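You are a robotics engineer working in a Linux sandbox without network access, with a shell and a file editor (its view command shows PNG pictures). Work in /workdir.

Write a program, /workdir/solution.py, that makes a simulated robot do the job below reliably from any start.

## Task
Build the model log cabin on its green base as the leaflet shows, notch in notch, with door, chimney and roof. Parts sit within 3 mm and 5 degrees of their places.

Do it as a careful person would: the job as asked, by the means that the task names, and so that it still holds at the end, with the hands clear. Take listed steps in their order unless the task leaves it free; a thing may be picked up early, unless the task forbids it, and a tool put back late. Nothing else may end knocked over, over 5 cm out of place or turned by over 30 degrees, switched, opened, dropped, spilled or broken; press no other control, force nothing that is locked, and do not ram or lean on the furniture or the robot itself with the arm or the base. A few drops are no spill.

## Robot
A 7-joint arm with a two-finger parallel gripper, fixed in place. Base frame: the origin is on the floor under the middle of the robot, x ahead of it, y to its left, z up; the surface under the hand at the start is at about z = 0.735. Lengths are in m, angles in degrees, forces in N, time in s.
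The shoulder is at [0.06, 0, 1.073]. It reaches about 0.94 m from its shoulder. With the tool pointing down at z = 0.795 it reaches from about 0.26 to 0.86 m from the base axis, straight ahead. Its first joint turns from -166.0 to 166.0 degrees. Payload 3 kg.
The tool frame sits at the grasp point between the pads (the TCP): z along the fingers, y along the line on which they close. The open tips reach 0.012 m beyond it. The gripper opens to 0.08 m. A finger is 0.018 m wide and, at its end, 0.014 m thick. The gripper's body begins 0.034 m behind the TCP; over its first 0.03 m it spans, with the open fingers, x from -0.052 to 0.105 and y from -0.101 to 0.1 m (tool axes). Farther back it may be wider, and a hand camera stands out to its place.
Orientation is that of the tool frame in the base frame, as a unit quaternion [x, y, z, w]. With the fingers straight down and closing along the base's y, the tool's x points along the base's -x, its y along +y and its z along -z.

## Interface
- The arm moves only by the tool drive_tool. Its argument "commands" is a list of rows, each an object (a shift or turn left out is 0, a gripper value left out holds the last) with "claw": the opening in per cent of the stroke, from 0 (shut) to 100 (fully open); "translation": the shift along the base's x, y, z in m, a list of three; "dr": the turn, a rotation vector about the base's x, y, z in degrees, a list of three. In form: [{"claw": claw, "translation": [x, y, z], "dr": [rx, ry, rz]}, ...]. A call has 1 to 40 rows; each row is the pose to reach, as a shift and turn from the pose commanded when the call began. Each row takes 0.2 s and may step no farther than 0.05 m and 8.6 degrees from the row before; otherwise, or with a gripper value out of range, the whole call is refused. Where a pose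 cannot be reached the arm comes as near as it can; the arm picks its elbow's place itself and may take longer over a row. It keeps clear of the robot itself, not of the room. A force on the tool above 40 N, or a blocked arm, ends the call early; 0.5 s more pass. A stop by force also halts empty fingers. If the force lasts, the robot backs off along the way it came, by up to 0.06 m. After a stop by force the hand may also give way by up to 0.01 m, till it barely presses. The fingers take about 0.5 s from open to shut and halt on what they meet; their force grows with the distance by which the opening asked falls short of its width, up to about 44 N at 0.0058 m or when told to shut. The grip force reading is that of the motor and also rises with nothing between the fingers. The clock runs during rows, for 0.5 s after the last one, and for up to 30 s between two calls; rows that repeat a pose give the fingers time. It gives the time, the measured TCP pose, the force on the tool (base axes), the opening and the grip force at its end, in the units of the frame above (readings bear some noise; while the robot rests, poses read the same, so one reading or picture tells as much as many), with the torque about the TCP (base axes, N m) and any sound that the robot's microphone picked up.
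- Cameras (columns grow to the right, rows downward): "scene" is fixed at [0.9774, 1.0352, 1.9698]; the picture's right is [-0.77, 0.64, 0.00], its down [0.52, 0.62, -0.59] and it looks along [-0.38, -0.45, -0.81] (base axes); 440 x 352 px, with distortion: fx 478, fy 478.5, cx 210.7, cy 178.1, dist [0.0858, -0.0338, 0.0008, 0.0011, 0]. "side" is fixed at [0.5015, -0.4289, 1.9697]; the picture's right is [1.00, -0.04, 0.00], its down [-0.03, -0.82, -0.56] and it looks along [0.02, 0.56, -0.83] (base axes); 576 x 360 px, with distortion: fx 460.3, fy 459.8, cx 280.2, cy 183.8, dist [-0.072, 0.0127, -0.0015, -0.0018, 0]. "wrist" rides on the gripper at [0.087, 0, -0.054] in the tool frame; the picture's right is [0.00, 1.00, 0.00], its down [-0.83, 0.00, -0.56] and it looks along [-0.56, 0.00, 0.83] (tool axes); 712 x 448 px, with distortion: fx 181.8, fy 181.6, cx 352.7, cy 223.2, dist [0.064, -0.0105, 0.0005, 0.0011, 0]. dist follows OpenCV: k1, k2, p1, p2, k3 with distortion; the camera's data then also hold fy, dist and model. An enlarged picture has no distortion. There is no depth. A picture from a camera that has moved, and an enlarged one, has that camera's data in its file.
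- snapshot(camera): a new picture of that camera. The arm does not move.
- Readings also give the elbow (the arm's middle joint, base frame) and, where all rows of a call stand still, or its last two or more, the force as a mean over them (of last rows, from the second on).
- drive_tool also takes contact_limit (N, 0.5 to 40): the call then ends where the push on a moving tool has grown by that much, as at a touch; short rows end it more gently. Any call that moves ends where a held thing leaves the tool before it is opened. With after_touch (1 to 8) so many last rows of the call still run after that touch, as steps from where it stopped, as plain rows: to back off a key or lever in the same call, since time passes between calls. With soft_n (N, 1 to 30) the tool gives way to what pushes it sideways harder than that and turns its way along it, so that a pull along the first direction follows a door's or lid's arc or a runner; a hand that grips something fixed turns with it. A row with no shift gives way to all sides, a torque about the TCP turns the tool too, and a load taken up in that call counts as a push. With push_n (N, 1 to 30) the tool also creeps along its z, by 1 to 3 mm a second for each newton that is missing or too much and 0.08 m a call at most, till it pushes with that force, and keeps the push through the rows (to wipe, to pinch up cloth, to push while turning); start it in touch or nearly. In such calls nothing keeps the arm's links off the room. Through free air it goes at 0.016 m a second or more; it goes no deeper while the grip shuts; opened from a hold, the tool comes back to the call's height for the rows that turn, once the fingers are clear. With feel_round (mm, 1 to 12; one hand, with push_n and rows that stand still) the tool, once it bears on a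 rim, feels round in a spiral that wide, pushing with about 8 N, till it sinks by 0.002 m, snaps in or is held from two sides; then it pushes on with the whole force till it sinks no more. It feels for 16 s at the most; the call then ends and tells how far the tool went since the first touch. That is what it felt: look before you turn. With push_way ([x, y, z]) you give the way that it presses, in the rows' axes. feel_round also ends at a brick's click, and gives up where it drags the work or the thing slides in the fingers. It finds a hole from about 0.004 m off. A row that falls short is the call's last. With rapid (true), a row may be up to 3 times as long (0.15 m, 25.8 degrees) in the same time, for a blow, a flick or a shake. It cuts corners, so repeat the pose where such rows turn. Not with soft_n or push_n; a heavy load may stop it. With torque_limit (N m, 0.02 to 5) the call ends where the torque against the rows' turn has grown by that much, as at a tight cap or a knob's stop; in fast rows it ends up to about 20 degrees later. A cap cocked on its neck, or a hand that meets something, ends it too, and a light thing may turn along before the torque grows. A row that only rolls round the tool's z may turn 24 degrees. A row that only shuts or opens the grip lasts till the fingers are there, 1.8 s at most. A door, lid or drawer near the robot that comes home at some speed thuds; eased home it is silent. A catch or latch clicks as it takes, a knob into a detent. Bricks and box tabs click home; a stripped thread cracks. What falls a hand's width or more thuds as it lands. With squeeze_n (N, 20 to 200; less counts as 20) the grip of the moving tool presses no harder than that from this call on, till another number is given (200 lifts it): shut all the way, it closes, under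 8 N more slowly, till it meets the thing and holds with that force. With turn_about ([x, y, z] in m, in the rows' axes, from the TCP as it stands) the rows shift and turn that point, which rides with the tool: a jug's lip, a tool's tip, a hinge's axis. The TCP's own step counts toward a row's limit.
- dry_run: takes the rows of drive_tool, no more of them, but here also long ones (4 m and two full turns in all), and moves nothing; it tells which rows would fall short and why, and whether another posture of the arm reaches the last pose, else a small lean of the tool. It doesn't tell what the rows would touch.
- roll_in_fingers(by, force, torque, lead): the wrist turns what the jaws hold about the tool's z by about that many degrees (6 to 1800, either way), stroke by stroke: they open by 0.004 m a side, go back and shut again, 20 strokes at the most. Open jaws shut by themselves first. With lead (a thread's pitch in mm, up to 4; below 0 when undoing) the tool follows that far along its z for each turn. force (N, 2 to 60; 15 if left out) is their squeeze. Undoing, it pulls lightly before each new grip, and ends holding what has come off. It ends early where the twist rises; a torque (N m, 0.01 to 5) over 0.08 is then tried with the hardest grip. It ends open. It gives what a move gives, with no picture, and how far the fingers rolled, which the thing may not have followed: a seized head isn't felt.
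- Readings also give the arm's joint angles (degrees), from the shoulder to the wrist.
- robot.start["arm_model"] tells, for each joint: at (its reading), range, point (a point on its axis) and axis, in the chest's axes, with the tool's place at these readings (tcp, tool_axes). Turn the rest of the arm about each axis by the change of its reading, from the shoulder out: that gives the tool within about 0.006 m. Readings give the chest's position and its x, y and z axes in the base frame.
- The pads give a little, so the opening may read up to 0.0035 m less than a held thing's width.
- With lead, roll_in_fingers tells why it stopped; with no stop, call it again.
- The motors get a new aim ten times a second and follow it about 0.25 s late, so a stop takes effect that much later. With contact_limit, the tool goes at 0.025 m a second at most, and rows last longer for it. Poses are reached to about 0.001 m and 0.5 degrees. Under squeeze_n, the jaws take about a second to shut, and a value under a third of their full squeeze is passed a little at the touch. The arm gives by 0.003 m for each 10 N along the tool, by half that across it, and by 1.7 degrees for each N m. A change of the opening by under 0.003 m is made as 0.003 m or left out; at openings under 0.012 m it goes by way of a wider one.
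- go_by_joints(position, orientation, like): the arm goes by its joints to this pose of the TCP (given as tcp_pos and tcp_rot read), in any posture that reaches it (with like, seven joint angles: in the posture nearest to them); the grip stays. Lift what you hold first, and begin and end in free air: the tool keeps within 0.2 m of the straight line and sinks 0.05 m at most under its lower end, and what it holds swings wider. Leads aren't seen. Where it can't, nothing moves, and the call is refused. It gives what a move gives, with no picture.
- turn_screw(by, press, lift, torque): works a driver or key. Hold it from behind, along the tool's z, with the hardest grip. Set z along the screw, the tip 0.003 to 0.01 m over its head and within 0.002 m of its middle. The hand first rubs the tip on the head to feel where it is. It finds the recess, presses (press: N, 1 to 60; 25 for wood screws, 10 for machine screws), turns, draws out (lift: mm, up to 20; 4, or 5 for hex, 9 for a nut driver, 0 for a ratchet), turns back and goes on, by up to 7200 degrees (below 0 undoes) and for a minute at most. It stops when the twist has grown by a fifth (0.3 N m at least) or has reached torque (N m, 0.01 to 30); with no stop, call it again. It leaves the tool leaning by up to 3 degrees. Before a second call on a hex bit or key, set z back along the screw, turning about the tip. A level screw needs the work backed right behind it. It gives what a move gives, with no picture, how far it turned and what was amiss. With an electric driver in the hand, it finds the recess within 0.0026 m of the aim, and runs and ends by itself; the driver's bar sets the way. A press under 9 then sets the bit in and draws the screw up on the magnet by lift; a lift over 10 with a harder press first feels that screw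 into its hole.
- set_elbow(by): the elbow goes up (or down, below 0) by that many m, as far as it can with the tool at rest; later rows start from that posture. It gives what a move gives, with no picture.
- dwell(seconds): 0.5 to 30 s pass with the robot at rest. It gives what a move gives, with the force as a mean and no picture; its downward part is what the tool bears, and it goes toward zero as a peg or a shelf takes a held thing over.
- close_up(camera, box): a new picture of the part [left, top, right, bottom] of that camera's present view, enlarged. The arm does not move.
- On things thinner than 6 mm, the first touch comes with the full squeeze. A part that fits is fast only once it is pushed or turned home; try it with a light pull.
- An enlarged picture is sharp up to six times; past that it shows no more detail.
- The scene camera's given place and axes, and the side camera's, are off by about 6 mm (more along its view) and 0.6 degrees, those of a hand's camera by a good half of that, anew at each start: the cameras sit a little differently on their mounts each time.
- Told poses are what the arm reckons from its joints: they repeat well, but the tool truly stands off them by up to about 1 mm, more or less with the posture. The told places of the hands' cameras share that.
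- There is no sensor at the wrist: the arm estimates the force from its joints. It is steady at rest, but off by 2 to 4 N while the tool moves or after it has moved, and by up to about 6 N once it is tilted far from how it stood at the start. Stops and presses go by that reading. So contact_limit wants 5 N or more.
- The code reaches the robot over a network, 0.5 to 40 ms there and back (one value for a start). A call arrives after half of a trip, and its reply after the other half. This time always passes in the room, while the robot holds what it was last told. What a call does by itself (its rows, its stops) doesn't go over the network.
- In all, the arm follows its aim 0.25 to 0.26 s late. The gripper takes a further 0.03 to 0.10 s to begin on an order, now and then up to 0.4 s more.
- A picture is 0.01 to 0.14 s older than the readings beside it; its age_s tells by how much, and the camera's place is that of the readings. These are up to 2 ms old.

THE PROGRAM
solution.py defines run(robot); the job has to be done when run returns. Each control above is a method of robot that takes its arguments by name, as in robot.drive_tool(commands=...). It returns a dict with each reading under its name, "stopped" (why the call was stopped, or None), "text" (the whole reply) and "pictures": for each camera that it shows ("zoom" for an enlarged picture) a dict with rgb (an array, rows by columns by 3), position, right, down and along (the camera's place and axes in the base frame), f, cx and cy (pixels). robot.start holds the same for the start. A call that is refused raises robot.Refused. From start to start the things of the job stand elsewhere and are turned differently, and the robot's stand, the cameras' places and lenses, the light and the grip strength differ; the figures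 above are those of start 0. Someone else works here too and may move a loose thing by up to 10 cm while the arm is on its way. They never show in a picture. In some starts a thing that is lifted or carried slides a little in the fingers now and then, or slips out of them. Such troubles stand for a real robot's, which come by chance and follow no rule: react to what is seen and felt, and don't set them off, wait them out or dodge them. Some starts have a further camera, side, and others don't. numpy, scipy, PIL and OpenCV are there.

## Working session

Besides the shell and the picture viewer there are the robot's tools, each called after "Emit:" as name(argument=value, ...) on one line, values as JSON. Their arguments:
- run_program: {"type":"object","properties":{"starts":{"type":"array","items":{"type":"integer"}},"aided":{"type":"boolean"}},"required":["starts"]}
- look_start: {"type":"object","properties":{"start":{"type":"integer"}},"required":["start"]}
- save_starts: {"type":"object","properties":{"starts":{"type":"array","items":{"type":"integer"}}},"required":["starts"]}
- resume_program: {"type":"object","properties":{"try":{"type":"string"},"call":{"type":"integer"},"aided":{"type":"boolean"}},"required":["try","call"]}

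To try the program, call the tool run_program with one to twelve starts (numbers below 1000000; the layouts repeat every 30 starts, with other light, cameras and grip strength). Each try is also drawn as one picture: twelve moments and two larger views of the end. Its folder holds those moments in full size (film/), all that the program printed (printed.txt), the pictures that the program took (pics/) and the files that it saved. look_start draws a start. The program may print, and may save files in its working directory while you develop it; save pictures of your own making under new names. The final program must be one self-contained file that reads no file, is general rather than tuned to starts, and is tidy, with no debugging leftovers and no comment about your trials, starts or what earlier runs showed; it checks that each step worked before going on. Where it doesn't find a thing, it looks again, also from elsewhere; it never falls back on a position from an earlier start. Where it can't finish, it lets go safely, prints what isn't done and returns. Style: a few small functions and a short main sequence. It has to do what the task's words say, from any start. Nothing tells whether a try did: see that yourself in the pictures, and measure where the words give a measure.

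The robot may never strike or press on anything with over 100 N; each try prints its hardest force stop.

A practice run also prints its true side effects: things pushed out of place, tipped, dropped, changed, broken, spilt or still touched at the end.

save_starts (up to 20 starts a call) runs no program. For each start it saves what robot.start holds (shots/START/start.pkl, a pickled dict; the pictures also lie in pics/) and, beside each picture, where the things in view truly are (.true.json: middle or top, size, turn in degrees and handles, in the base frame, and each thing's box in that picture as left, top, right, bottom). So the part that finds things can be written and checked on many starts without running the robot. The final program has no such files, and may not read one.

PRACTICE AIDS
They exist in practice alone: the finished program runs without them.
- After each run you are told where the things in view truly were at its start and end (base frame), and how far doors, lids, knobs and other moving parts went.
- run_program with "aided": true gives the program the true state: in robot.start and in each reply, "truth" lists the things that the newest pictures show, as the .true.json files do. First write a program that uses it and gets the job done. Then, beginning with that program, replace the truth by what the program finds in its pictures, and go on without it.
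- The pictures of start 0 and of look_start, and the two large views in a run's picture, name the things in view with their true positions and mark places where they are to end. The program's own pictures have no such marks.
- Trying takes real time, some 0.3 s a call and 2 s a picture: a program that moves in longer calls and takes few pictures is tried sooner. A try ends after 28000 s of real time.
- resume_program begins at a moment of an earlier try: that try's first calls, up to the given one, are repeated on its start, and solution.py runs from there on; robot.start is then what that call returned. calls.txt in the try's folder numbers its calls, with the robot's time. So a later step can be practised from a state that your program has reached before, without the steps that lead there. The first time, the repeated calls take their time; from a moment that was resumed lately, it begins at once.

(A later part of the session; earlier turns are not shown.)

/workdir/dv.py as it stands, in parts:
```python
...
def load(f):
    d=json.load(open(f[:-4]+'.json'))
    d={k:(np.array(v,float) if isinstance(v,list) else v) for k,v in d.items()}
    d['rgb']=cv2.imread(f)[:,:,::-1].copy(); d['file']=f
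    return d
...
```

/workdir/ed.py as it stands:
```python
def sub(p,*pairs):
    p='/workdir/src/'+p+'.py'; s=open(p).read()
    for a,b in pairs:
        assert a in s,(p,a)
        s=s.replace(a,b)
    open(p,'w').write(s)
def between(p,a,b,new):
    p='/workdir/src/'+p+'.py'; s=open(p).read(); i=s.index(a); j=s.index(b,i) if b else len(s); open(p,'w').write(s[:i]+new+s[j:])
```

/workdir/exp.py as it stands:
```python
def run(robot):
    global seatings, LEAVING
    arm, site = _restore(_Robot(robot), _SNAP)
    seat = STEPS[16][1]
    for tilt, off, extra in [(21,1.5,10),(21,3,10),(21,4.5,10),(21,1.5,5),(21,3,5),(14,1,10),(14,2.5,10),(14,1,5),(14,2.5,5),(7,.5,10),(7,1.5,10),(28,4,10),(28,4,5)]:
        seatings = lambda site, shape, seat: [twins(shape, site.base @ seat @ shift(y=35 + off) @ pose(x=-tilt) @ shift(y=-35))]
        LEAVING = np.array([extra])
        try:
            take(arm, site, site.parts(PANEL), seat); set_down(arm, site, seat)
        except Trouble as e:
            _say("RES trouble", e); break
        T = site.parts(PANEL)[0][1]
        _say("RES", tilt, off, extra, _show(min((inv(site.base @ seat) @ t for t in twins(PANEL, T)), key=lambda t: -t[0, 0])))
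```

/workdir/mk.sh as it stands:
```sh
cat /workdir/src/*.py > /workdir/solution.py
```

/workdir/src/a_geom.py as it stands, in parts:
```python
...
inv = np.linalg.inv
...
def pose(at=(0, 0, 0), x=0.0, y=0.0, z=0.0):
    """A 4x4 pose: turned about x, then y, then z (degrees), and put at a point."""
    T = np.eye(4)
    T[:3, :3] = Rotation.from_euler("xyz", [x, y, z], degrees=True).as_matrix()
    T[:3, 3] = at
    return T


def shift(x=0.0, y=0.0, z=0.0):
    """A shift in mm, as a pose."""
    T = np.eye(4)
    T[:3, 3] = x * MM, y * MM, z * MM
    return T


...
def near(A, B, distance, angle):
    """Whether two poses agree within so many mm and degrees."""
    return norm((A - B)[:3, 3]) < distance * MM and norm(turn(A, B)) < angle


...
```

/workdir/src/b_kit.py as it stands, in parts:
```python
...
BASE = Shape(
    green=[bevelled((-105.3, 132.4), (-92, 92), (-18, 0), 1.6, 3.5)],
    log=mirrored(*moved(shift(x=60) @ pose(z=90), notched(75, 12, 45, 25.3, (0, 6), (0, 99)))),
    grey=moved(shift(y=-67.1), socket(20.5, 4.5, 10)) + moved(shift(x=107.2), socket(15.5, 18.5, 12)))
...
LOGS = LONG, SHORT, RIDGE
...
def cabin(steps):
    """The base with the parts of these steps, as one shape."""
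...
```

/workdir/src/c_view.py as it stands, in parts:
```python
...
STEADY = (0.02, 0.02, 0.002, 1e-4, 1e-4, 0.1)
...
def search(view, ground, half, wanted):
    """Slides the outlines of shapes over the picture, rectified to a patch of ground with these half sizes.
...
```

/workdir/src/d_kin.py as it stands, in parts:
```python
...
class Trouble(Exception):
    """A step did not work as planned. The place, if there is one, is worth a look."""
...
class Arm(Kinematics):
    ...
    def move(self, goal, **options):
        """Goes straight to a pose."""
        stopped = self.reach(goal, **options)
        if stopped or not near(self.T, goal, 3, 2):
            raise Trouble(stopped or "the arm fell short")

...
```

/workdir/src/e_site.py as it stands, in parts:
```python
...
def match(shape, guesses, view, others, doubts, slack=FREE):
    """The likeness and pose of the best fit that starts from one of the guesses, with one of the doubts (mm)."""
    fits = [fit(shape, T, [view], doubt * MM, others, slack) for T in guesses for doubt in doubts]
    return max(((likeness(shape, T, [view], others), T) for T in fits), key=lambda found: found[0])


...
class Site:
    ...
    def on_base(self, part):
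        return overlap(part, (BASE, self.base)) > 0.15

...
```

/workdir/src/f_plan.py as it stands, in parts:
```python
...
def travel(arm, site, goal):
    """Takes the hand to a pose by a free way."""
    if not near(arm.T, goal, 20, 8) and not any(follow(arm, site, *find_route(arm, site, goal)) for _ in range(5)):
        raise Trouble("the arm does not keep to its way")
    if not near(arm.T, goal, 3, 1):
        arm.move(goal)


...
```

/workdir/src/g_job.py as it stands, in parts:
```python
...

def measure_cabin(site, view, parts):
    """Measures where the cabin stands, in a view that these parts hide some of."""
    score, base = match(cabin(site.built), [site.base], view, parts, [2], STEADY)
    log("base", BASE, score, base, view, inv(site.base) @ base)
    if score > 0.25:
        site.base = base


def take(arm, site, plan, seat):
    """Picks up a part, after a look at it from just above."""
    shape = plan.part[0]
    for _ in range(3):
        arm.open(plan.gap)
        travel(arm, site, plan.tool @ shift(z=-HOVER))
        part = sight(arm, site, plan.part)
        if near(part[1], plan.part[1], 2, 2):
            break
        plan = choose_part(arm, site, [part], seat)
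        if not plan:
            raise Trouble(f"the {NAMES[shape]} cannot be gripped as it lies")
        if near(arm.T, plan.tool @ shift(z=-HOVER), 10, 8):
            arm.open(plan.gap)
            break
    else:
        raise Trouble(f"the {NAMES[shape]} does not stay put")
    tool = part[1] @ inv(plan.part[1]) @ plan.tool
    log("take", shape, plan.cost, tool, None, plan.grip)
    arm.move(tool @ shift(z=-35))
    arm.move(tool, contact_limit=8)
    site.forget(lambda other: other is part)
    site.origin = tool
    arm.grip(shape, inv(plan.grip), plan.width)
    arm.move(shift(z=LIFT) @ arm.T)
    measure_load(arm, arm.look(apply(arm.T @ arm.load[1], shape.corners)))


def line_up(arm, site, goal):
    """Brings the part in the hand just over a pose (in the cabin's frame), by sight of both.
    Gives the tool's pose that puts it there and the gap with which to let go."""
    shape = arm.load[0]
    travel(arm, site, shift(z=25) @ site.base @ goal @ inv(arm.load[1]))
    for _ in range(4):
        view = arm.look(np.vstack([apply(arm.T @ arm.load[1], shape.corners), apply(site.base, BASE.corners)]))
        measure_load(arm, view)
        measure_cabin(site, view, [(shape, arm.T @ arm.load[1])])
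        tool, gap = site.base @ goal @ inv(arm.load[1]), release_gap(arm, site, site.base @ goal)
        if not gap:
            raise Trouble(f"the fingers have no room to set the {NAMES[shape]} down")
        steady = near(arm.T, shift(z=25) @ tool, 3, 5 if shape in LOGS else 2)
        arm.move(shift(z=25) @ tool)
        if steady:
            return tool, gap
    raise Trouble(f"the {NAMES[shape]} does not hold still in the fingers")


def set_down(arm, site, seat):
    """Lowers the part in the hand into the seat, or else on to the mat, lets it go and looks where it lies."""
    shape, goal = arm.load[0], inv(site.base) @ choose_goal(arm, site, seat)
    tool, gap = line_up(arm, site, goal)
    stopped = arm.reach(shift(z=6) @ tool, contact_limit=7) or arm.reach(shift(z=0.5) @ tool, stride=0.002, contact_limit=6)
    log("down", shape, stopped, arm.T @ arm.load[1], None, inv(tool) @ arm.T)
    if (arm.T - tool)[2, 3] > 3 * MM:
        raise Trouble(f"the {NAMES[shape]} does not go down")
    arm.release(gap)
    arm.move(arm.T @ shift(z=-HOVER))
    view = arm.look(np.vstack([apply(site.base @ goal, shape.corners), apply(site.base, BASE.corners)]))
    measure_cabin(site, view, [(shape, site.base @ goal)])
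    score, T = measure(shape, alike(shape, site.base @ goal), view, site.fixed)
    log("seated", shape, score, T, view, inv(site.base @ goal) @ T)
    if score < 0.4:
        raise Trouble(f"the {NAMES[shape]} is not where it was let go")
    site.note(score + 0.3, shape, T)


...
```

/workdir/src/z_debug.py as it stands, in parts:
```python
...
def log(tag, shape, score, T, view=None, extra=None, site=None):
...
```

```bash
cd /workdir && cat src/e_site.py src/f_plan.py
```

```text
# ---------------------------------------------------------------- Knowing the table

TOPS = {MAT: 9 * MM, BASE: -TABLE * MM}


def match(shape, guesses, view, others, doubts, slack=FREE):
    """The likeness and pose of the best fit that starts from one of the guesses, with one of the doubts (mm)."""
    fits = [fit(shape, T, [view], doubt * MM, others, slack) for T in guesses for doubt in doubts]
    return max(((likeness(shape, T, [view], others), T) for T in fits), key=lambda found: found[0])


def measure(shape, guesses, view, others):
    """The likeness and pose of a part that a close view should show at one of the guesses. Where it
    matches poorly, the part is sought round about."""
    def refined(score, found):
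        if shape in LOGS and score > 0.15:
            found = fit(shape, fit_roll(shape, found, view, range(-90, 90, 5)), [view], MM, others)
            found = fit_roll(shape, found, view, range(-14, 15, 2))
            score = likeness(shape, found, [view], others)
        return score, found

    best = refined(*match(shape, guesses, view, others, (0.6, 1.5, 4)))
    if best[0] < 0.55:
        spread = np.r_[[5 * MM] * 3, 0.8 if shape in LOGS else 0.15, 0.08, 0.08]
        around = [guesses[0] @ nudge(step) for step in np.random.default_rng(0).normal(0, spread, (60, 6))]
        best = max(best, refined(*match(shape, around, view, others, [3])), key=lambda found: found[0])
    return best[0], min(twins(shape, best[1]), key=lambda T: norm(turn(T, guesses[0])))


def alike(shape, T):
    """Poses that a part seen roughly at T may truly have."""
    if shape in (DOOR, CHIMNEY) and abs(T[2, 2]) < 0.5:
        return [T, T @ pose(2 * shape.middle, x=180)]
    return [T @ pose(x=tilt) for tilt in ((0, -15, 15) if shape is PANEL else (0,))]


def twins(shape, T):
    """The poses in which a part looks just as at T."""
    return [T @ pose(x=x, z=z) for x in (0, 180)[:1 + (shape in LOGS)] for z in (0, 180)]


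@functools.cache
def resting_poses(shape):
    return [resting(shape, pose(z=angle) @ rest)
            for rest in RESTS[shape] for angle in range(0, 180 if rest is UPRIGHT else 360, 4)]


def shadow(shape, T):
    return cv2.convexHull(np.float32(apply(T, shape.corners)[:, :2] / MM))


def overlap(a, b):
    """The share of the smaller of two things that the other covers, seen from above."""
    a, b = shadow(*a), shadow(*b)
    return cv2.intersectConvexConvex(a, b)[0] / min(cv2.contourArea(a), cv2.contourArea(b))


class Site:
    """Where things stand: the base, the mat and the leaflet, the parts built in and the loose ones."""

    def __init__(self, base):
        self.base, self.fixtures, self.built, self.sightings, self.loose = base, [], (), [], []
        self.floor, self.setbacks, self.origin = base[2, 3] + TABLE * MM, 0, None

    @property
    def mat(self):
        return self.fixtures[0][1]

    @property
    def to_do(self):
        return [step for step in range(len(STEPS)) if step not in self.built]

    @property
    def fixed(self):
        return [(BASE, self.base), *self.fixtures, *[(STEPS[step][0], self.base @ STEPS[step][1]) for step in self.built]]

    def things(self, but=None):
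        return self.fixed + [part for part in self.loose if part is not but]

    def ground(self, points):
        """The height of the table, the mat or the base's plate under each point."""
        heights = np.full(len(points), self.floor)
        for shape, at in self.fixed[::-1]:
            if shape in TOPS:
                local = apply(inv(at), points)[:, :2]
                heights[np.all((local > shape.low[:2]) & (local < shape.high[:2]), axis=1)] = self.floor + TOPS[shape]
        return heights

    def grounded(self, shape, T, view):
        """Slides a pose along the line of sight till the part rests on the ground."""
        points, ray = apply(T, shape.point), (T - view.T)[:3, 3]
        return pose(ray * np.max(self.ground(points) - points[:, 2]) / ray[2]) @ T

    def plausible(self, shape, T):
        """Whether a part could stand at T: on the table, and not sunk in it or in a fixed thing."""
        inner = apply(T, shape.inner[::8])
        if TABLE_TOP.distance(apply(inv(self.mat), inner.mean(0))) > 0:
            return False
        sunk = [other.distance(apply(inv(at), inner)) < -MM for other, at in self.fixed if other is not MAT]
        return np.mean(np.any([inner[:, 2] < self.floor - 2 * MM, *sunk], axis=0)) < 0.15

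    def forget(self, gone):
        self.sightings = [(score, part) for score, part in self.sightings if not gone(part)]
        self.choose()

    def weed(self):
        """Drops the sightings that are poor or were outdone."""
        self.sightings = [(score, part) for score, part in self.sightings if score > 0.33 and self.holds(part)]
        self.choose()

    def note(self, score, shape, T):
        """Records a sighting and gives the part."""
        self.sightings.append((score, (shape, T)))
        self.choose()
        return self.sightings[-1][1]

    def parts(self, shape):
        """The loose parts of a shape; only those on the base, if there are any."""
        parts = [part for part in self.loose if part[0] is shape]
        return [part for part in parts if self.on_base(part)] or parts

    def on_base(self, part):
        return overlap(part, (BASE, self.base)) > 0.15

    def fills(self, part, seat):
        """Whether a part sits in a seat."""
        return any(near(part[1], twin, 2.5, 4) for twin in twins(part[0], self.base @ seat))

    def missing(self):
        """The kinds of parts of which too few are known."""
        return set(collections.Counter(STEPS[step][0] for step in self.to_do)
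                   - collections.Counter(shape for shape, _ in self.loose))

    def holds(self, part):
        return any(part is other for other in self.loose)

    def choose(self):
        """Takes the best sightings that don't share a place as the loose parts."""
        left, self.loose = [STEPS[step][0] for step in self.to_do], []
        for _, part in sorted(self.sightings, key=lambda sighting: -sighting[0]):
            if part[0] in left and all(overlap(part, other) < 0.35 for other in self.loose):
                left.remove(part[0])
                self.loose.append(part)

    def study(self, view, middle, half):
        """Searches a patch of the table (mm in the cabin's frame) for the parts that are still needed."""
        def settled(shape, guesses, doubt):
            return match(shape, [self.grounded(shape, T, view) for T in guesses], view, self.fixtures, [doubt], LYING)

        needed = [STEPS[step][0] for step in self.to_do]
        wanted = [(shape, resting_poses(shape), needed.count(shape) + 9) for shape in NAMES if shape in needed]
        for _, shape, T in search(view, self.base @ shift(*middle, TABLE + 5), np.array(half) * MM, wanted):
            score, T = settled(shape, alike(shape, T), 4)
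            if score > 0.15 and self.plausible(shape, T):
                score, T = settled(shape, [settled(shape, alike(shape, T), 3)[1]], 2)
                leaning = 1 if shape in (*LOGS, PANEL) else abs(T[2, :3]).max() ** 6
                self.note(score * leaning * view.holds(apply(T, shape.point)).mean() ** 3, shape, T)

    def study_cabin(self, view):
        """Searches the top of the cabin for the missing parts."""
        top = max([STEPS[step][1][2, 3] for step in self.built], default=0) / MM + 6
        for height in np.arange(top, 0, -30)[:2]:
            wanted = [(shape, resting_poses(shape), 6) for shape in self.missing()]
            for _, shape, T in search(view, self.base @ shift(z=height), (0.12, 0.1), wanted) if wanted else ():
                score, T = measure(shape, alike(shape, T), view, self.fixed)
                if score > 0.5 and self.plausible(shape, T):
                    self.note(score, shape, T)


# ---------------------------------------------------------------- Planning

# By how many mm the fingers may open wider than a part, the best first.
TAKING, LEAVING = np.array([16, 10, 7]), np.array([10, 5])


def clear(movers, things, floor, margin=1.5 * MM):
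    """Whether the moving shapes keep a margin to the things and the table."""
    return (all(apply(T, shape.corners)[:, 2].min() > floor + margin for shape, T in movers)
            and not any(touches(*mover, *thing, margin) for mover in movers for thing in things))


def hand_at(T, gap):
    return [(fingers(round(gap)), T), (PALM, T), (CAMERA, T)]


def arm_clear(arm, joints, things, floor):
    """Whether the forearm and the wrist, taken as a row of balls, keep off the tall things and the table."""
    tool, points, _ = arm.forward(joints)
    balls = np.vstack([np.linspace(points[3], points[4], 6), (tool @ shift(z=-200))[:3, 3]])
    return balls[:, 2].min() > floor + 0.09 and all(
        shape.distance(apply(inv(T), balls)).min() > 0.08 for shape, T in things if shape in (EASEL, CHIMNEY, GABLE))


@functools.cache
def grips(shape):
    """Every way to hold a part: the tool's poses in the part's frame, the widths held and how awkward each is."""
    rows = [(at @ pose(y=pitch) @ pose(z=side) @ shift(z=-depth), width, risk + depth / 15)
            for at, width, risk in PINCHES[shape] for pitch in range(0, 360, 15) for side in (0, 180) for depth in (4, 8)]
    return [np.array(column) for column in zip(*rows)]


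def strain(arm, T, limit):
    """How awkward tool poses are for the arm; infinite where they lean past the limit or are plainly out of its reach."""
    lean = np.degrees(np.arccos(np.clip(-T[..., 2, 2], -1, 1)))
    twist = abs(arm.bearings(T)[1] - arm.limits[6].mean())
    stretch = norm((T @ shift(z=-207))[..., :3, 3] - arm.shoulder, axis=-1)
    return np.where((lean < limit) & (stretch < arm.span), lean / 40 + (twist / np.pi) ** 4, np.inf)


def opening(arm, site, T, gaps, others, own=(), margin=1.5 * MM):
    """The first of the gaps with which the hand has room to come to a pose and to leave it, or None."""
    def room(tool, gap, things=(*own, *others)):
        return clear(hand_at(tool, gap), things, site.floor, margin)

    joints, hover = arm.solve(T) if room(T, gaps[-1]) else None, T @ shift(z=-HOVER)
    if (joints is None or not arm_clear(arm, joints, others, site.floor)
            or any(arm.solve(away, joints) is None for away in (hover, shift(z=LIFT) @ T))
            or not all(room(shift(z=rise) @ T, gaps[-1], others) for rise in (10, 25, LIFT))):
        return None
    return next((gap for gap in gaps if all(room(T @ shift(z=-back), gap) for back in range(0, HOVER + 1, 10))), None)


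def release_gap(arm, site, goal):
    """The gap with which the part in the hand can be let go at a pose, or None."""
    return opening(arm, site, goal @ inv(arm.load[1]), arm.width + LEAVING, site.things(), margin=0)


Plan = collections.namedtuple("Plan", "cost part tool gap grip width")


def choose_grip(arm, site, part, goals):
    """The easiest way to take a part such that it can be set at one of the goals, or None.
    The more setbacks there have been, the more the choice is left to chance."""
    (shape, T), others = part, site.things(part)
    poses, widths, awkward = grips(shape)
    costs = awkward + strain(arm, T @ poses, LEANS[shape]) + strain(arm, np.array(goals)[:, None] @ poses, LEANS[shape])
    costs += np.random.default_rng(site.setbacks).random(len(poses)) * (site.setbacks // 2) / 2
    taking = functools.cache(lambda k: opening(arm, site, T @ poses[k], widths[k] + TAKING, others, [part]))
    for j, k in zip(*np.unravel_index(np.argsort(costs, axis=None)[:np.isfinite(costs).sum()], costs.shape)):
        if taking(k) and opening(arm, site, goals[j] @ poses[k], widths[k] + LEAVING, others, [(shape, goals[j])]):
            return Plan(costs[j, k], part, T @ poses[k], taking(k), poses[k], widths[k])
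    return None


def free_places(site, shape, rest, count=4):
    """Frames on the mat, well away from the cabin, where a part that rests in this way has most room."""
    mat, outline, places = site.mat, apply(resting(shape, rest), shape.point[::10]), []
    others = cKDTree(np.vstack([apply(T, other.point[::4])[:, :2] for other, T in site.things() if other is not MAT]))
    for way in (UPRIGHT, CROSSWISE):
        room = (MAT.high - abs(apply(way, outline)).max(0))[:2] / MM - 15
        for x, y in itertools.product(*(np.linspace(-r, r, int(r / 5) + 1) for r in room)):
            T = mat @ shift(x, y, 9) @ way
            if abs((inv(site.base) @ T)[0, 3]) > 225 * MM:
                places.append((others.query(apply(T, outline)[:, :2])[0].min(), T))
    chosen = []
    for room, T in sorted(places, key=lambda place: -place[0]):
        if room > 15 * MM and len(chosen) < count and not any(near(T, other, 60, 45) for other in chosen):
            chosen.append(T)
    return [T @ pose(z=half_turn) @ resting(shape, rest) for T in chosen for half_turn in (0, 180)[:1 + (rest is not UPRIGHT)]]


def seatings(site, shape, seat):
    """Lists of poses in which a part may be let go into its seat, the best first. Where the arm cannot lean
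    enough, a panel is set on its upper edge and tips on to the slope, and a log is laid in still rolled."""
    T = site.base @ seat
    if shape is PANEL:
        return [twins(shape, T @ shift(y=36 + tilt / 8) @ pose(x=-tilt) @ shift(y=-35)) for tilt in range(0, 29, 7)]
    rolls = np.array([0, 15, 30, 45, 60] if shape in LOGS else [0])
    rises = shape.high[1] * (np.cos(np.radians(60 - rolls)) - 0.5)
    return [[twin for x in {roll, -roll} for twin in twins(shape, T @ pose((0, 0, rise), x=x))]
            for roll, rise in zip(rolls, rises)]


def destinations(arm, site, shape, seat):
    """Lists of poses to bring a part to, the best first: its seat, else a free place on the mat from which
    it can be seated, else any free place."""
    seats = [] if seat is None else seatings(site, shape, seat)
    yield from seats
    for choosy, rest in itertools.product((True, False) if seats else [False], RESTS[shape]):
        places = [place for place in free_places(site, shape, rest)
                  if not choosy or any(choose_grip(arm, site, (shape, place), goals) for goals in seats[:4])]
        for roll in range(0, 91 if shape in LOGS else 1, 15) if places else ():
            yield [twin for place in places for x in {roll, -roll} for twin in twins(shape, place @ pose(x=x))]


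def choose_part(arm, site, parts, seat):
    """The plan for that one of the like parts which is easiest to bring nearer to the seat, or None."""
    for goals in destinations(arm, site, parts[0][0], seat):
        plans = [plan for part in parts if (plan := choose_grip(arm, site, part, goals))]
        if plans:
            return min(plans, key=lambda plan: plan.cost)
    return None


def choose_goal(arm, site, seat):
    """The best pose to which the part in the hand can be brought."""
    shape, held = arm.load
    for goals in destinations(arm, site, shape, seat):
        costs = strain(arm, np.array(goals) @ inv(held), LEANS[shape] + 20)
        for k in np.argsort(costs)[:np.isfinite(costs).sum()]:
            if release_gap(arm, site, goals[k]):
                return goals[k]
    raise Trouble(f"there is no place for the {NAMES[shape]}")


def hemmed_in(site, part, things):
    """Whether these things leave the hand no room straight over a part's middle."""
    poses, widths, awkward = grips(part[0])
    tools, widths = part[1] @ poses[awkward < 0.6], widths[awkward < 0.6]
    plain = np.flatnonzero(tools[:, 2, 2] < tools[:, 2, 2].min() + 0.001)
    return not any(clear(hand_at(tools[k], widths[k] + 10), things, site.floor) for k in plain)


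def crossing(arm, site, a, b, margin=10 * MM):
    """Whether the arm and its load keep clear of everything while the joints go from a to b."""
    def free(joints):
        T = arm.forward(joints)[0]
        movers = hand_at(T, arm.gap) + ([(arm.load[0], T @ arm.load[1])] if arm.load else [])
        return clear(movers, things, site.floor, margin) and arm_clear(arm, joints, things, site.floor)

    things, span = site.things(), norm((arm.forward(a)[0] - arm.forward(b)[0])[:3, 3]) + 0.12 * abs(a - b).max()
    return all(map(free, np.linspace(a, b, int(span / 0.015) + 2)))


def find_route(arm, site, goal):
    """A free way for the hand and its load: straight up, across by the joints and straight down.
    Gives the pose at the top and the joint angles at the stages of the crossing."""
    def climb(T, joints, height):
        while T[2, 3] < height - MM:
            higher = pose((0, 0, min(0.03, height - T[2, 3]))) @ T
            if (solved := arm.solve(higher, joints)) is None:
                break
            T, joints = higher, solved
        return T, joints

    def inland(T, height, by):
        outward = (T[:3, 3] - arm.shoulder) * [1, 1, 0]
        return pose(unit(outward) * max(-by, 0.32 - norm(outward)) + (0, 0, max(0, height - T[2, 3]))) @ T

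    def stages(a, b):
        span = max(norm((arm.forward(a)[0] - arm.forward(b)[0])[:3, 3]), 0.25 * abs(a - b)[:6].max())
        return np.linspace(a, b, int(span / 0.25) + 2)[1:]

    last = arm.solve(goal)
    for rise, back in itertools.product((0, 0.02, 0.04, 0.07, 0.11, 0.16, 0.24, 0.33), (0, 0.06, 0.15)):
        height = min(max(arm.T[2, 3], goal[2, 3]), site.floor + 0.2) + rise
        up, first = climb(arm.T, arm.joints, height)
        between = [arm.solve(inland(T, height, back)) for T in (arm.T, goal) if back]
        if last is not None and all(joints is not None for joints in between):
            legs = list(itertools.pairwise([first, *between, climb(goal, last, height)[1]]))
            if all(crossing(arm, site, *leg) for leg in legs):
                return up, np.vstack([stages(*leg) for leg in legs])
    raise Trouble("there is no free way")


def follow(arm, site, up, stages):
    """Follows a route. The arm picks its own posture, so each stage is checked from where the joints truly are.
    Gives whether it got through."""
    if not near(arm.T, up, 3, 1):
        arm.move(up)
    for joints in stages:
        if not crossing(arm, site, arm.joints, joints, 6 * MM):
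            return False
        arm.swing(joints)
    return True


def travel(arm, site, goal):
    """Takes the hand to a pose by a free way."""
    if not near(arm.T, goal, 20, 8) and not any(follow(arm, site, *find_route(arm, site, goal)) for _ in range(5)):
        raise Trouble("the arm does not keep to its way")
    if not near(arm.T, goal, 3, 1):
        arm.move(goal)


def overlook(arm, site, point, height, yaw):
    """Brings the hand about that high over a point, with the camera looking toward the yaw."""
    outward = unit((point - arm.shoulder) * [1, 1, 0])
    for aside, back, rise in itertools.product((0, 60, -60), (0, 0.06, -0.06, 0.12, 0.18, 0.25), (0, 0.08, 0.16)):
        T = pose(point - back * outward + (0, 0, height + rise), y=180, z=yaw + aside)
        if arm.solve(T) is not None and clear(hand_at(T, arm.gap), site.things(), site.floor, 20 * MM):
            return travel(arm, site, T)
    raise Trouble("a place cannot be looked at")
```

```bash
cd /workdir && cat src/z_debug.py lg.sh mkres.py; cat t29.py; ls runs | tail -20
```

```text
import pickle as _pickle
_S = {"n": 0, "log": [], "calls": 0, "snaps": []}
_np = np.set_printoptions(suppress=True, linewidth=200)
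_KEY = {globals()[k]: k for k in "BASE MAT LEAFLET EASEL LONG SHORT RIDGE GABLE PANEL DOOR CHIMNEY".split()}


def _show(T):
    import warnings
    warnings.simplefilter("ignore")
    return np.r_[T[:3, 3] * 1e3, Rotation.from_matrix(T[:3, :3]).as_euler("xyz", degrees=True)].round(1)


def _say(*words):
    with open("log.txt", "a") as f:
        print(f"c{_S['calls']}", *words, file=f)


def log(tag, shape, score, T, view=None, extra=None, site=None):
    if site:
        _S["B"] = site.base
        for sc, part in site.sightings:
            if site.holds(part):
                _say("   ", NAMES[part[0]], round(sc, 2), _show(inv(site.base) @ part[1]))
    B = np.eye(4) if site or "B" not in _S else _S["B"]
    _say(tag, NAMES.get(shape, ""), round(score, 2) if isinstance(score, float) else str(score)[:40], _show(inv(B) @ T),
         "" if extra is None else _show(extra), "" if view is None else f"pic{view.number}")
    if view is not None:
        _S["log"].append((tag, _KEY[shape], T, view.number, view.T))
        _pickle.dump(_S["log"], open("log.pkl", "wb"))


_init, _print, _build_in, _run = View.__init__, print, build_in, run


def print(*a, **k):
    if "file" not in k:
        _say(*a)
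    _print(*a, **k)


def _counted(self, *a, **k):
    _init(self, *a, **k)
    self.number = _S["n"]
    _S["n"] += 1


View.__init__ = _counted


def build_in(arm, site, step):
    _S["snaps"].append(dict(calls=_S["calls"], what='make room', base=site.base, mount=arm.mount, eye=arm.eye, built=len(site.built),
                            lens={k: v for k, v in arm.lens.items() if k != "rgb"}, size=arm.lens["rgb"].shape,
                            start={k: arm.robot.start[k] for k in ("arm_model", "chest position") if k in arm.robot.start},
                            T=arm.T, joints=arm.joints, gap=arm.gap,
                            fixtures=[(_KEY[s], T) for s, T in site.fixtures],
                            loose=[(sc, _KEY[p[0]], p[1]) for sc, p in site.sightings if site.holds(p)]))
    _pickle.dump(_S["snaps"], open("snaps.pkl", "wb"))
    _build_in(arm, site, step)


class _Robot:
    def __init__(self, robot):
        self._r, self.start, self.Refused = robot, robot.start, robot.Refused

    def __getattr__(self, name):
        def call(**k):
            _S["calls"] += 1
            reply = getattr(self._r, name)(**k)
            if "joint angles" in reply and name != "close_up":
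                with open("moves.txt", "a") as f:
                    _print(f"c{_S['calls']}", name[:5], reply["t"], reply["joint angles"], np.round(k.get("like", []), 0).tolist(),
                           reply["tcp_pos"], reply["contact_force"], reply["finger_gap"], file=f)
            if reply.get("stopped") or "sound" in reply["text"].lower():
                _say("  !", name, str(reply.get("stopped"))[:70], reply.get("contact_force"), reply.get("finger_gap"),
                     [line[:80] for line in reply["text"].splitlines() if "sound" in line.lower()])
            return reply
        return call


def _restore(robot, snap):
    robot.start = dict(robot.start, **snap["start"], pictures={"wrist": dict(snap["lens"], rgb=np.zeros(snap["size"]))})
    arm = Arm(robot)
    arm.eye, arm.mount = snap["eye"], snap["mount"]
    site = Site(snap["base"])
    site.fixtures, site.built = [(globals()[k], pose((*T[:2, 3], site.floor), z=yaw_of(T))) for k, T in snap["fixtures"]], tuple(range(snap["built"]))
    for sc, k, T in snap["loose"]:
        site.note(sc, globals()[k], T)
    _S["B"], _S["calls"] = site.base, snap["calls"]
    return arm, site


def run(robot):
    _run(_Robot(robot))
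#!/bin/sh
# lg.sh RUN FROM TO : log lines between calls
awk -v a=$2 -v b=$3 '{n=substr($1,2)+0; if(n>=a&&n<=b) print}' runs/$1/log.txt | sed 's/  */ /g; s/\[ /[/g; s/stopped in row/row/; s/the force on the tool.*was ask[a-z]*//' | cut -c1-${4:-130}
# mkres.py RUN CALLS [exp.py]: solution.py that resumes at the snapshot taken at that call; no CALLS lists them
import sys,pickle,glob,base64
run=sys.argv[1]; snaps=pickle.load(open(f'runs/{run}/snaps.pkl','rb'))
if len(sys.argv)==2: print([(s['calls'],s['built']) for s in snaps if s['what']=='make room']); sys.exit()
snap=[s for s in snaps if s['calls']<=int(sys.argv[2])][-1]
src=''.join(open(f).read() for f in sorted(glob.glob('src/*.py')))
src+=f'\n\nimport base64\n_SNAP=_pickle.loads(base64.b64decode({base64.b64encode(pickle.dumps(snap))!r}))\n'
src+=open(sys.argv[3]).read() if len(sys.argv)>3 else '''
def run(robot):
    arm, site = _restore(_Robot(robot), _SNAP)
    try:
        build(arm, site)
    except Trouble as e:
        print('Not done', e)
    withdraw(arm, site)
'''
open('solution.py','w').write(src); print(snap['calls'],snap['built'])
exec(open('lib.py').read())
class R: pass
for s in map(int,sys.argv[1:]):
    S=truesite(s); B=S.base; r=R(); r.start=start(s); arm=Arm(r); out=[]; T0=time.time()
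    lean=lambda T: round(np.degrees(np.arccos(-T[2,2])))
    for shape,seat in STEPS:
        for part in in_the_way(S,shape,seat):
            try:
                plan=choose_part(arm,S,[part],None); S.forget(lambda p:p is plan.part); arm.load=part[0],inv(plan.grip); arm.width=plan.width
                goal=choose_goal(arm,S,None); S.note(1,part[0],goal); out.append(f'room {len(S.built)} {NAME[part[0]]} {show(inv(B)@part[1])[:2]}') if part[0] is not RIDGE else 0
            except Trouble as e: out.append(f'!!! room {len(S.built)} {e} {show(inv(B)@part[1])}'); pickle.dump((B,[(NAME[a],b) for a,b in S.fixtures],[(NAME[a],b) for a,b in S.loose],S.built),open('tmp/dbg.pkl','wb'))
        if not S.parts(shape): S.built+=(len(S.built),); continue
        for n in range(6):
            t0=time.time()
            try: plan=choose_part(arm,S,S.parts(shape),seat)
            except Trouble as e:
                bad=S.parts(shape)[0]; out.append(f'!!! {e} {show(inv(B)@bad[1])} r={norm((bad[1][:3,3]-arm.shoulder)[:2]):.3f}'); S.forget(lambda p:p is bad); break
            S.forget(lambda p:p is plan.part); arm.load=shape,inv(plan.grip); arm.gap=plan.width-.6; arm.width=plan.width
            try: goal=choose_goal(arm,S,seat)
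            except Trouble as e: out.append(f'!!! {e}'); break
            direct=norm((goal-B@seat)[:3,3])<.02
            arm.T=shift(z=LIFT)@plan.tool; arm.joints=arm.solve(arm.T)
            try: up,c=find_route(arm,S,shift(z=25)@goal@plan.grip); route=''
            except Trouble as e: route='NO ROUTE'
            if not direct or route or plan.width==17.3 or plan.cost>3: out.append(f"{NAME[shape]} {show(inv(B)@plan.part[1])} lean {lean(plan.tool)} {lean(goal@plan.grip)} w{plan.width} c{plan.cost:.1f} {'' if direct else 'via mat'} {route} {time.time()-t0:.0f}s")
            if direct: break
            S.note(1,shape,S.grounded(shape,goal,type('V',(),{'T':shift(z=9999)@goal})))
        S.built+=(len(S.built),)
    print(f'== {s} {time.time()-T0:.0f}s',*out,sep='\n  ',flush=True)
025_start0
026_start0
026_start1
026_start12
027_start12
028_start1
028_start10
028_start17
028_start22
028_start29
028_start7
029_start1
030_start1
031_start1
032_start29
033_start29
034_start29
035_start29
036_start29
037_start29
```

```bash
cd /workdir && for r in 026_start0 028_start7 028_start29 037_start29 028_start10 028_start17 028_start22; do echo $r $(grep ' base ' runs/$r/log.txt | awk '{print $3}' | sort -n | awk '{a[NR]=$1} END{print NR, a[1],a[2],a[3],a[int(NR/2)],a[NR]}'); done; grep inspect runs/037_start29/log.txt | sed 's/  */ /g' | cut -c1-150; grep inspect runs/028_start7/log.txt | sed 's/  */ /g' | cut -c1-150 | tail -8
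```

```text
026_start0 54 0.0 0.0 0.35 0.55 0.73
028_start7 37 0.0 0.0 0.38 0.59 0.77
028_start29 27 0.0 0.0 0.41 0.58 0.71
037_start29 15 0.0 0.42 0.47 0.5 0.6
028_start10 25 0.42 0.44 0.44 0.55 0.68
028_start17 27 0.0 0.0 0.45 0.57 0.76
028_start22 26 0.0 0.0 0.45 0.63 0.76
c509 inspect0 110 0.13 long log 0.13 [-0.5 39.8 16.9 -3.4 2.7 0.3] [-0.7 -5.1 4.9 -3.4 2.7 0.5] pic32
c509 inspect1 107 0.35 long log 0.25 [ -0.4 -43.6 3.7 -0.7 0.2 0.4] [-0.4 1.5 -8.3 -0.7 0.2 0.5] pic33
c509 inspect2 87 0.13 short log 0.2 [51.9 -1.5 29. 0.9 -5. 98.1] [-1.3 8.1 4.7 0.9 -5. 8.3] pic32
c509 inspect3 86 0.22 short log 0.2 [-58.8 -0.7 13. -0.9 9.3 89. ] [ -0.7 -1.1 -11.3 -0.9 9.3 -0.9] pic33
c509 inspect4 80 0.18 long log 0.19 [ 0.1 28. 61.8 0.7 -0.9 -1. ] [ -0.1 -16.9 25.2 0.7 -0.9 -0.9] pic32
c509 inspect5 106 0.33 long log 0.08 [ -0.5 -41.3 7.7 3.6 0.2 -1.8] [ -0.5 3.8 -28.9 3.6 0.2 -1.6] pic33
c509 inspect6 54 0.10 short log 0.1 [71.8 -1.4 42.6 4.7 -0.3 83.1] [ -1.1 -11.7 -6.3 4.7 -0.3 -6.7] pic32
c509 inspect7 58 0.13 short log 0.13 [-67.1 -1.5 33.4 5.8 5.2 94.2] [ -1.6 7.1 -15.5 5.7 5.2 4.4] pic33
c509 inspect8 65 0.37 long log 0.48 [ 0.8 45.5 60.4 -2. -1.9 -1.1] [ 0.6 0.5 -0.8 -2. -1.9 -0.9] pic32
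c509 inspect9 113 0.34 long log 0.56 [ 1. -47.2 67.5 -0.2 -0.9 -0.1] [ 1.1 -2.1 6.3 -0.2 -1. 0. ] pic33
c509 inspect10 295 0.61 chimney 0.75 [107.9 0.5 0.6 0.5 -0. -0.1] [ 0.6 0.9 0.9 0.4 -0. 0.1] pic32
c509 inspect11 203 0.15 door 0.23 [ -0.3 -68.7 1.7 -1.7 -0.1 -0.2] [-0.2 -1.6 2. -1.7 -0.1 -0. ] pic33
c509 inspect12 233 0.33 gable 0.4 [61. 0. 72.4 -0.3 0.4 89.9] [ 0.3 -0.9 -1.1 -0.3 0.4 0.1] pic32
c509 inspect13 238 0.38 gable 0.43 [-59.8 0.4 72.8 0.1 0.1 90.4] [ 0.4 -0.1 -0.7 0.1 0.1 0.5] pic33
c509 inspect14 310 0.30 ridge pole 0.25 [ 0.3 -0.2 120.7 22.7 -0.3 -0.7] [ 0.2 -0.2 -0.2 22.7 -0.3 -0.6] pic32
c509 inspect15 750 0.53 roof panel 0.62 [ 1. 46.1 103.3 28.3 0.1 179.7] [-0.8 -2.5 -0.6 -0.6 0. -0.2] pic33
c509 inspect16 1067 0.61 roof panel 0.67 [ 0.2 -44.2 104.4 29.2 -0.1 -0.3] [ 0.2 -0.2 -0.6 0.3 -0.1 -0.1] pic32
c454 inspect9 112 0.56 long log 0.62 [ 0.7 -40.7 50.1 -19.4 -0.1 0.1] [ 0.7 4.2 -11. -19.4 -0.1 0.4] pic102
c454 inspect10 321 0.59 chimney 0.79 [107.8 -1.3 0.8 -0.2 0. -0.1] [ 0.5 -0.9 1.2 -0.2 -0. 0.2] pic101
c454 inspect11 207 0.21 door 0.28 [ -0.3 -68.1 0.4 -0.8 0.1 -0. ] [-0.2 -1.1 0.7 -0.8 0. 0.2] pic102
c454 inspect12 233 0.38 gable 0.47 [60.4 -0.5 72.9 0.2 -0. 90. ] [-0.3 -0.2 -0.5 0.2 -0. 0.3] pic101
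c454 inspect13 234 0.42 gable 0.48 [-58.4 0.8 72.2 -1.7 0.6 88.6] [ 0.4 -1.4 -1.2 -1.7 0.6 -1.2] pic102
c454 inspect14 326 0.46 ridge pole 0.41 [ -0.1 -0.6 121.1 -0.7 -0. -0.4] [-0.3 -0.7 0.3 -0.7 -0. -0.2] pic101
c454 inspect15 798 0.61 roof panel 0.64 [ 0.7 45.4 104.1 28.7 0.1 179.2] [-0.3 -1.3 -0.2 -0.2 -0.2 -0.6] pic102
c454 inspect16 1070 0.66 roof panel 0.78 [ 0.2 -44.1 104.6 29.3 0.1 -0.6] [ 0.2 -0.2 -0.3 0.4 -0.1 -0.3] pic101
```

```bash
cd /workdir && ls runs/037_start29 runs/028_start7; head -c 1500 runs/028_start7/printed.txt; tail -3 runs/028_start7/calls.txt; cat ed.py
```

```text
runs/028_start7:
calls.txt
film
film.png
log.pkl
log.txt
pics
printed.txt
snaps.pkl
solution.py

runs/037_start29:
calls.txt
film
film.png
log.pkl
log.txt
moves.txt
pics
printed.txt
snaps.pkl
solution.py
Trying again: the short log is not where it was
453 672.6 s go_by_joints
454 672.6 s close_up
455 676.7 s drive_tool
def sub(p,*pairs):
    p='/workdir/src/'+p+'.py'; s=open(p).read()
    for a,b in pairs:
        assert a in s,(p,a)
        s=s.replace(a,b)
    open(p,'w').write(s)
def between(p,a,b,new):
    p='/workdir/src/'+p+'.py'; s=open(p).read(); i=s.index(a); j=s.index(b,i) if b else len(s); open(p,'w').write(s[:i]+new+s[j:])
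```

```bash
cd /workdir && python - <<'E'
from ed import *
between('g_job','def measure_cabin','def take','''def measure_cabin(site, view, parts):
    """Measures where the cabin stands, in a view that these parts hide some of. Where it matches poorly,
    it is sought round about."""
    shape = cabin(site.built)
    score, base = match(shape, [site.base], view, parts, [2], STEADY)
    if score < 0.33:
        found = search(view, site.base, (0.12, 0.12), [(shape, [pose(z=yaw) for yaw in range(-30, 31, 2)], 4)])
        score, base = match(shape, [site.base, *[T for _, _, T in found]], view, parts, (2, 6), STEADY)
    log("base", BASE, score, base, view, inv(site.base) @ base)
    if score < 0.25:
        raise Trouble("the cabin does not show where it stood")
    site.base = base


''')
sub('g_job',('''    shape = arm.load[0]
    travel(arm, site, shift(z=25) @ site.base @ goal @ inv(arm.load[1]))
    for _ in range(4):
        view''','''    shape = arm.load[0]
    for _ in range(4):
        travel(arm, site, shift(z=25) @ site.base @ goal @ inv(arm.load[1]))
        view'''),
('''        measure_cabin(site, view, [(shape, arm.T @ arm.load[1])])
''','''        if site.on_base((shape, site.base @ goal)):
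            measure_cabin(site, view, [(shape, arm.T @ arm.load[1])])
'''),
('''        steady = near(arm.T, shift(z=25) @ tool, 3, 5 if shape in LOGS else 2)
        arm.move(shift(z=25) @ tool)
        if steady:
            return tool, gap
''','''        if near(arm.T, shift(z=25) @ tool, 3, 5 if shape in LOGS else 2):
            arm.move(shift(z=25) @ tool)
            return tool, gap
'''),
('''    measure_cabin(site, view, [(shape, site.base @ goal)])
    score''','''    if site.on_base((shape, site.base @ goal)):
        measure_cabin(site, view, [(shape, site.base @ goal)])
    score'''))
E
sh mk.sh && python -c "import solution"
```

```text
(no output)
```

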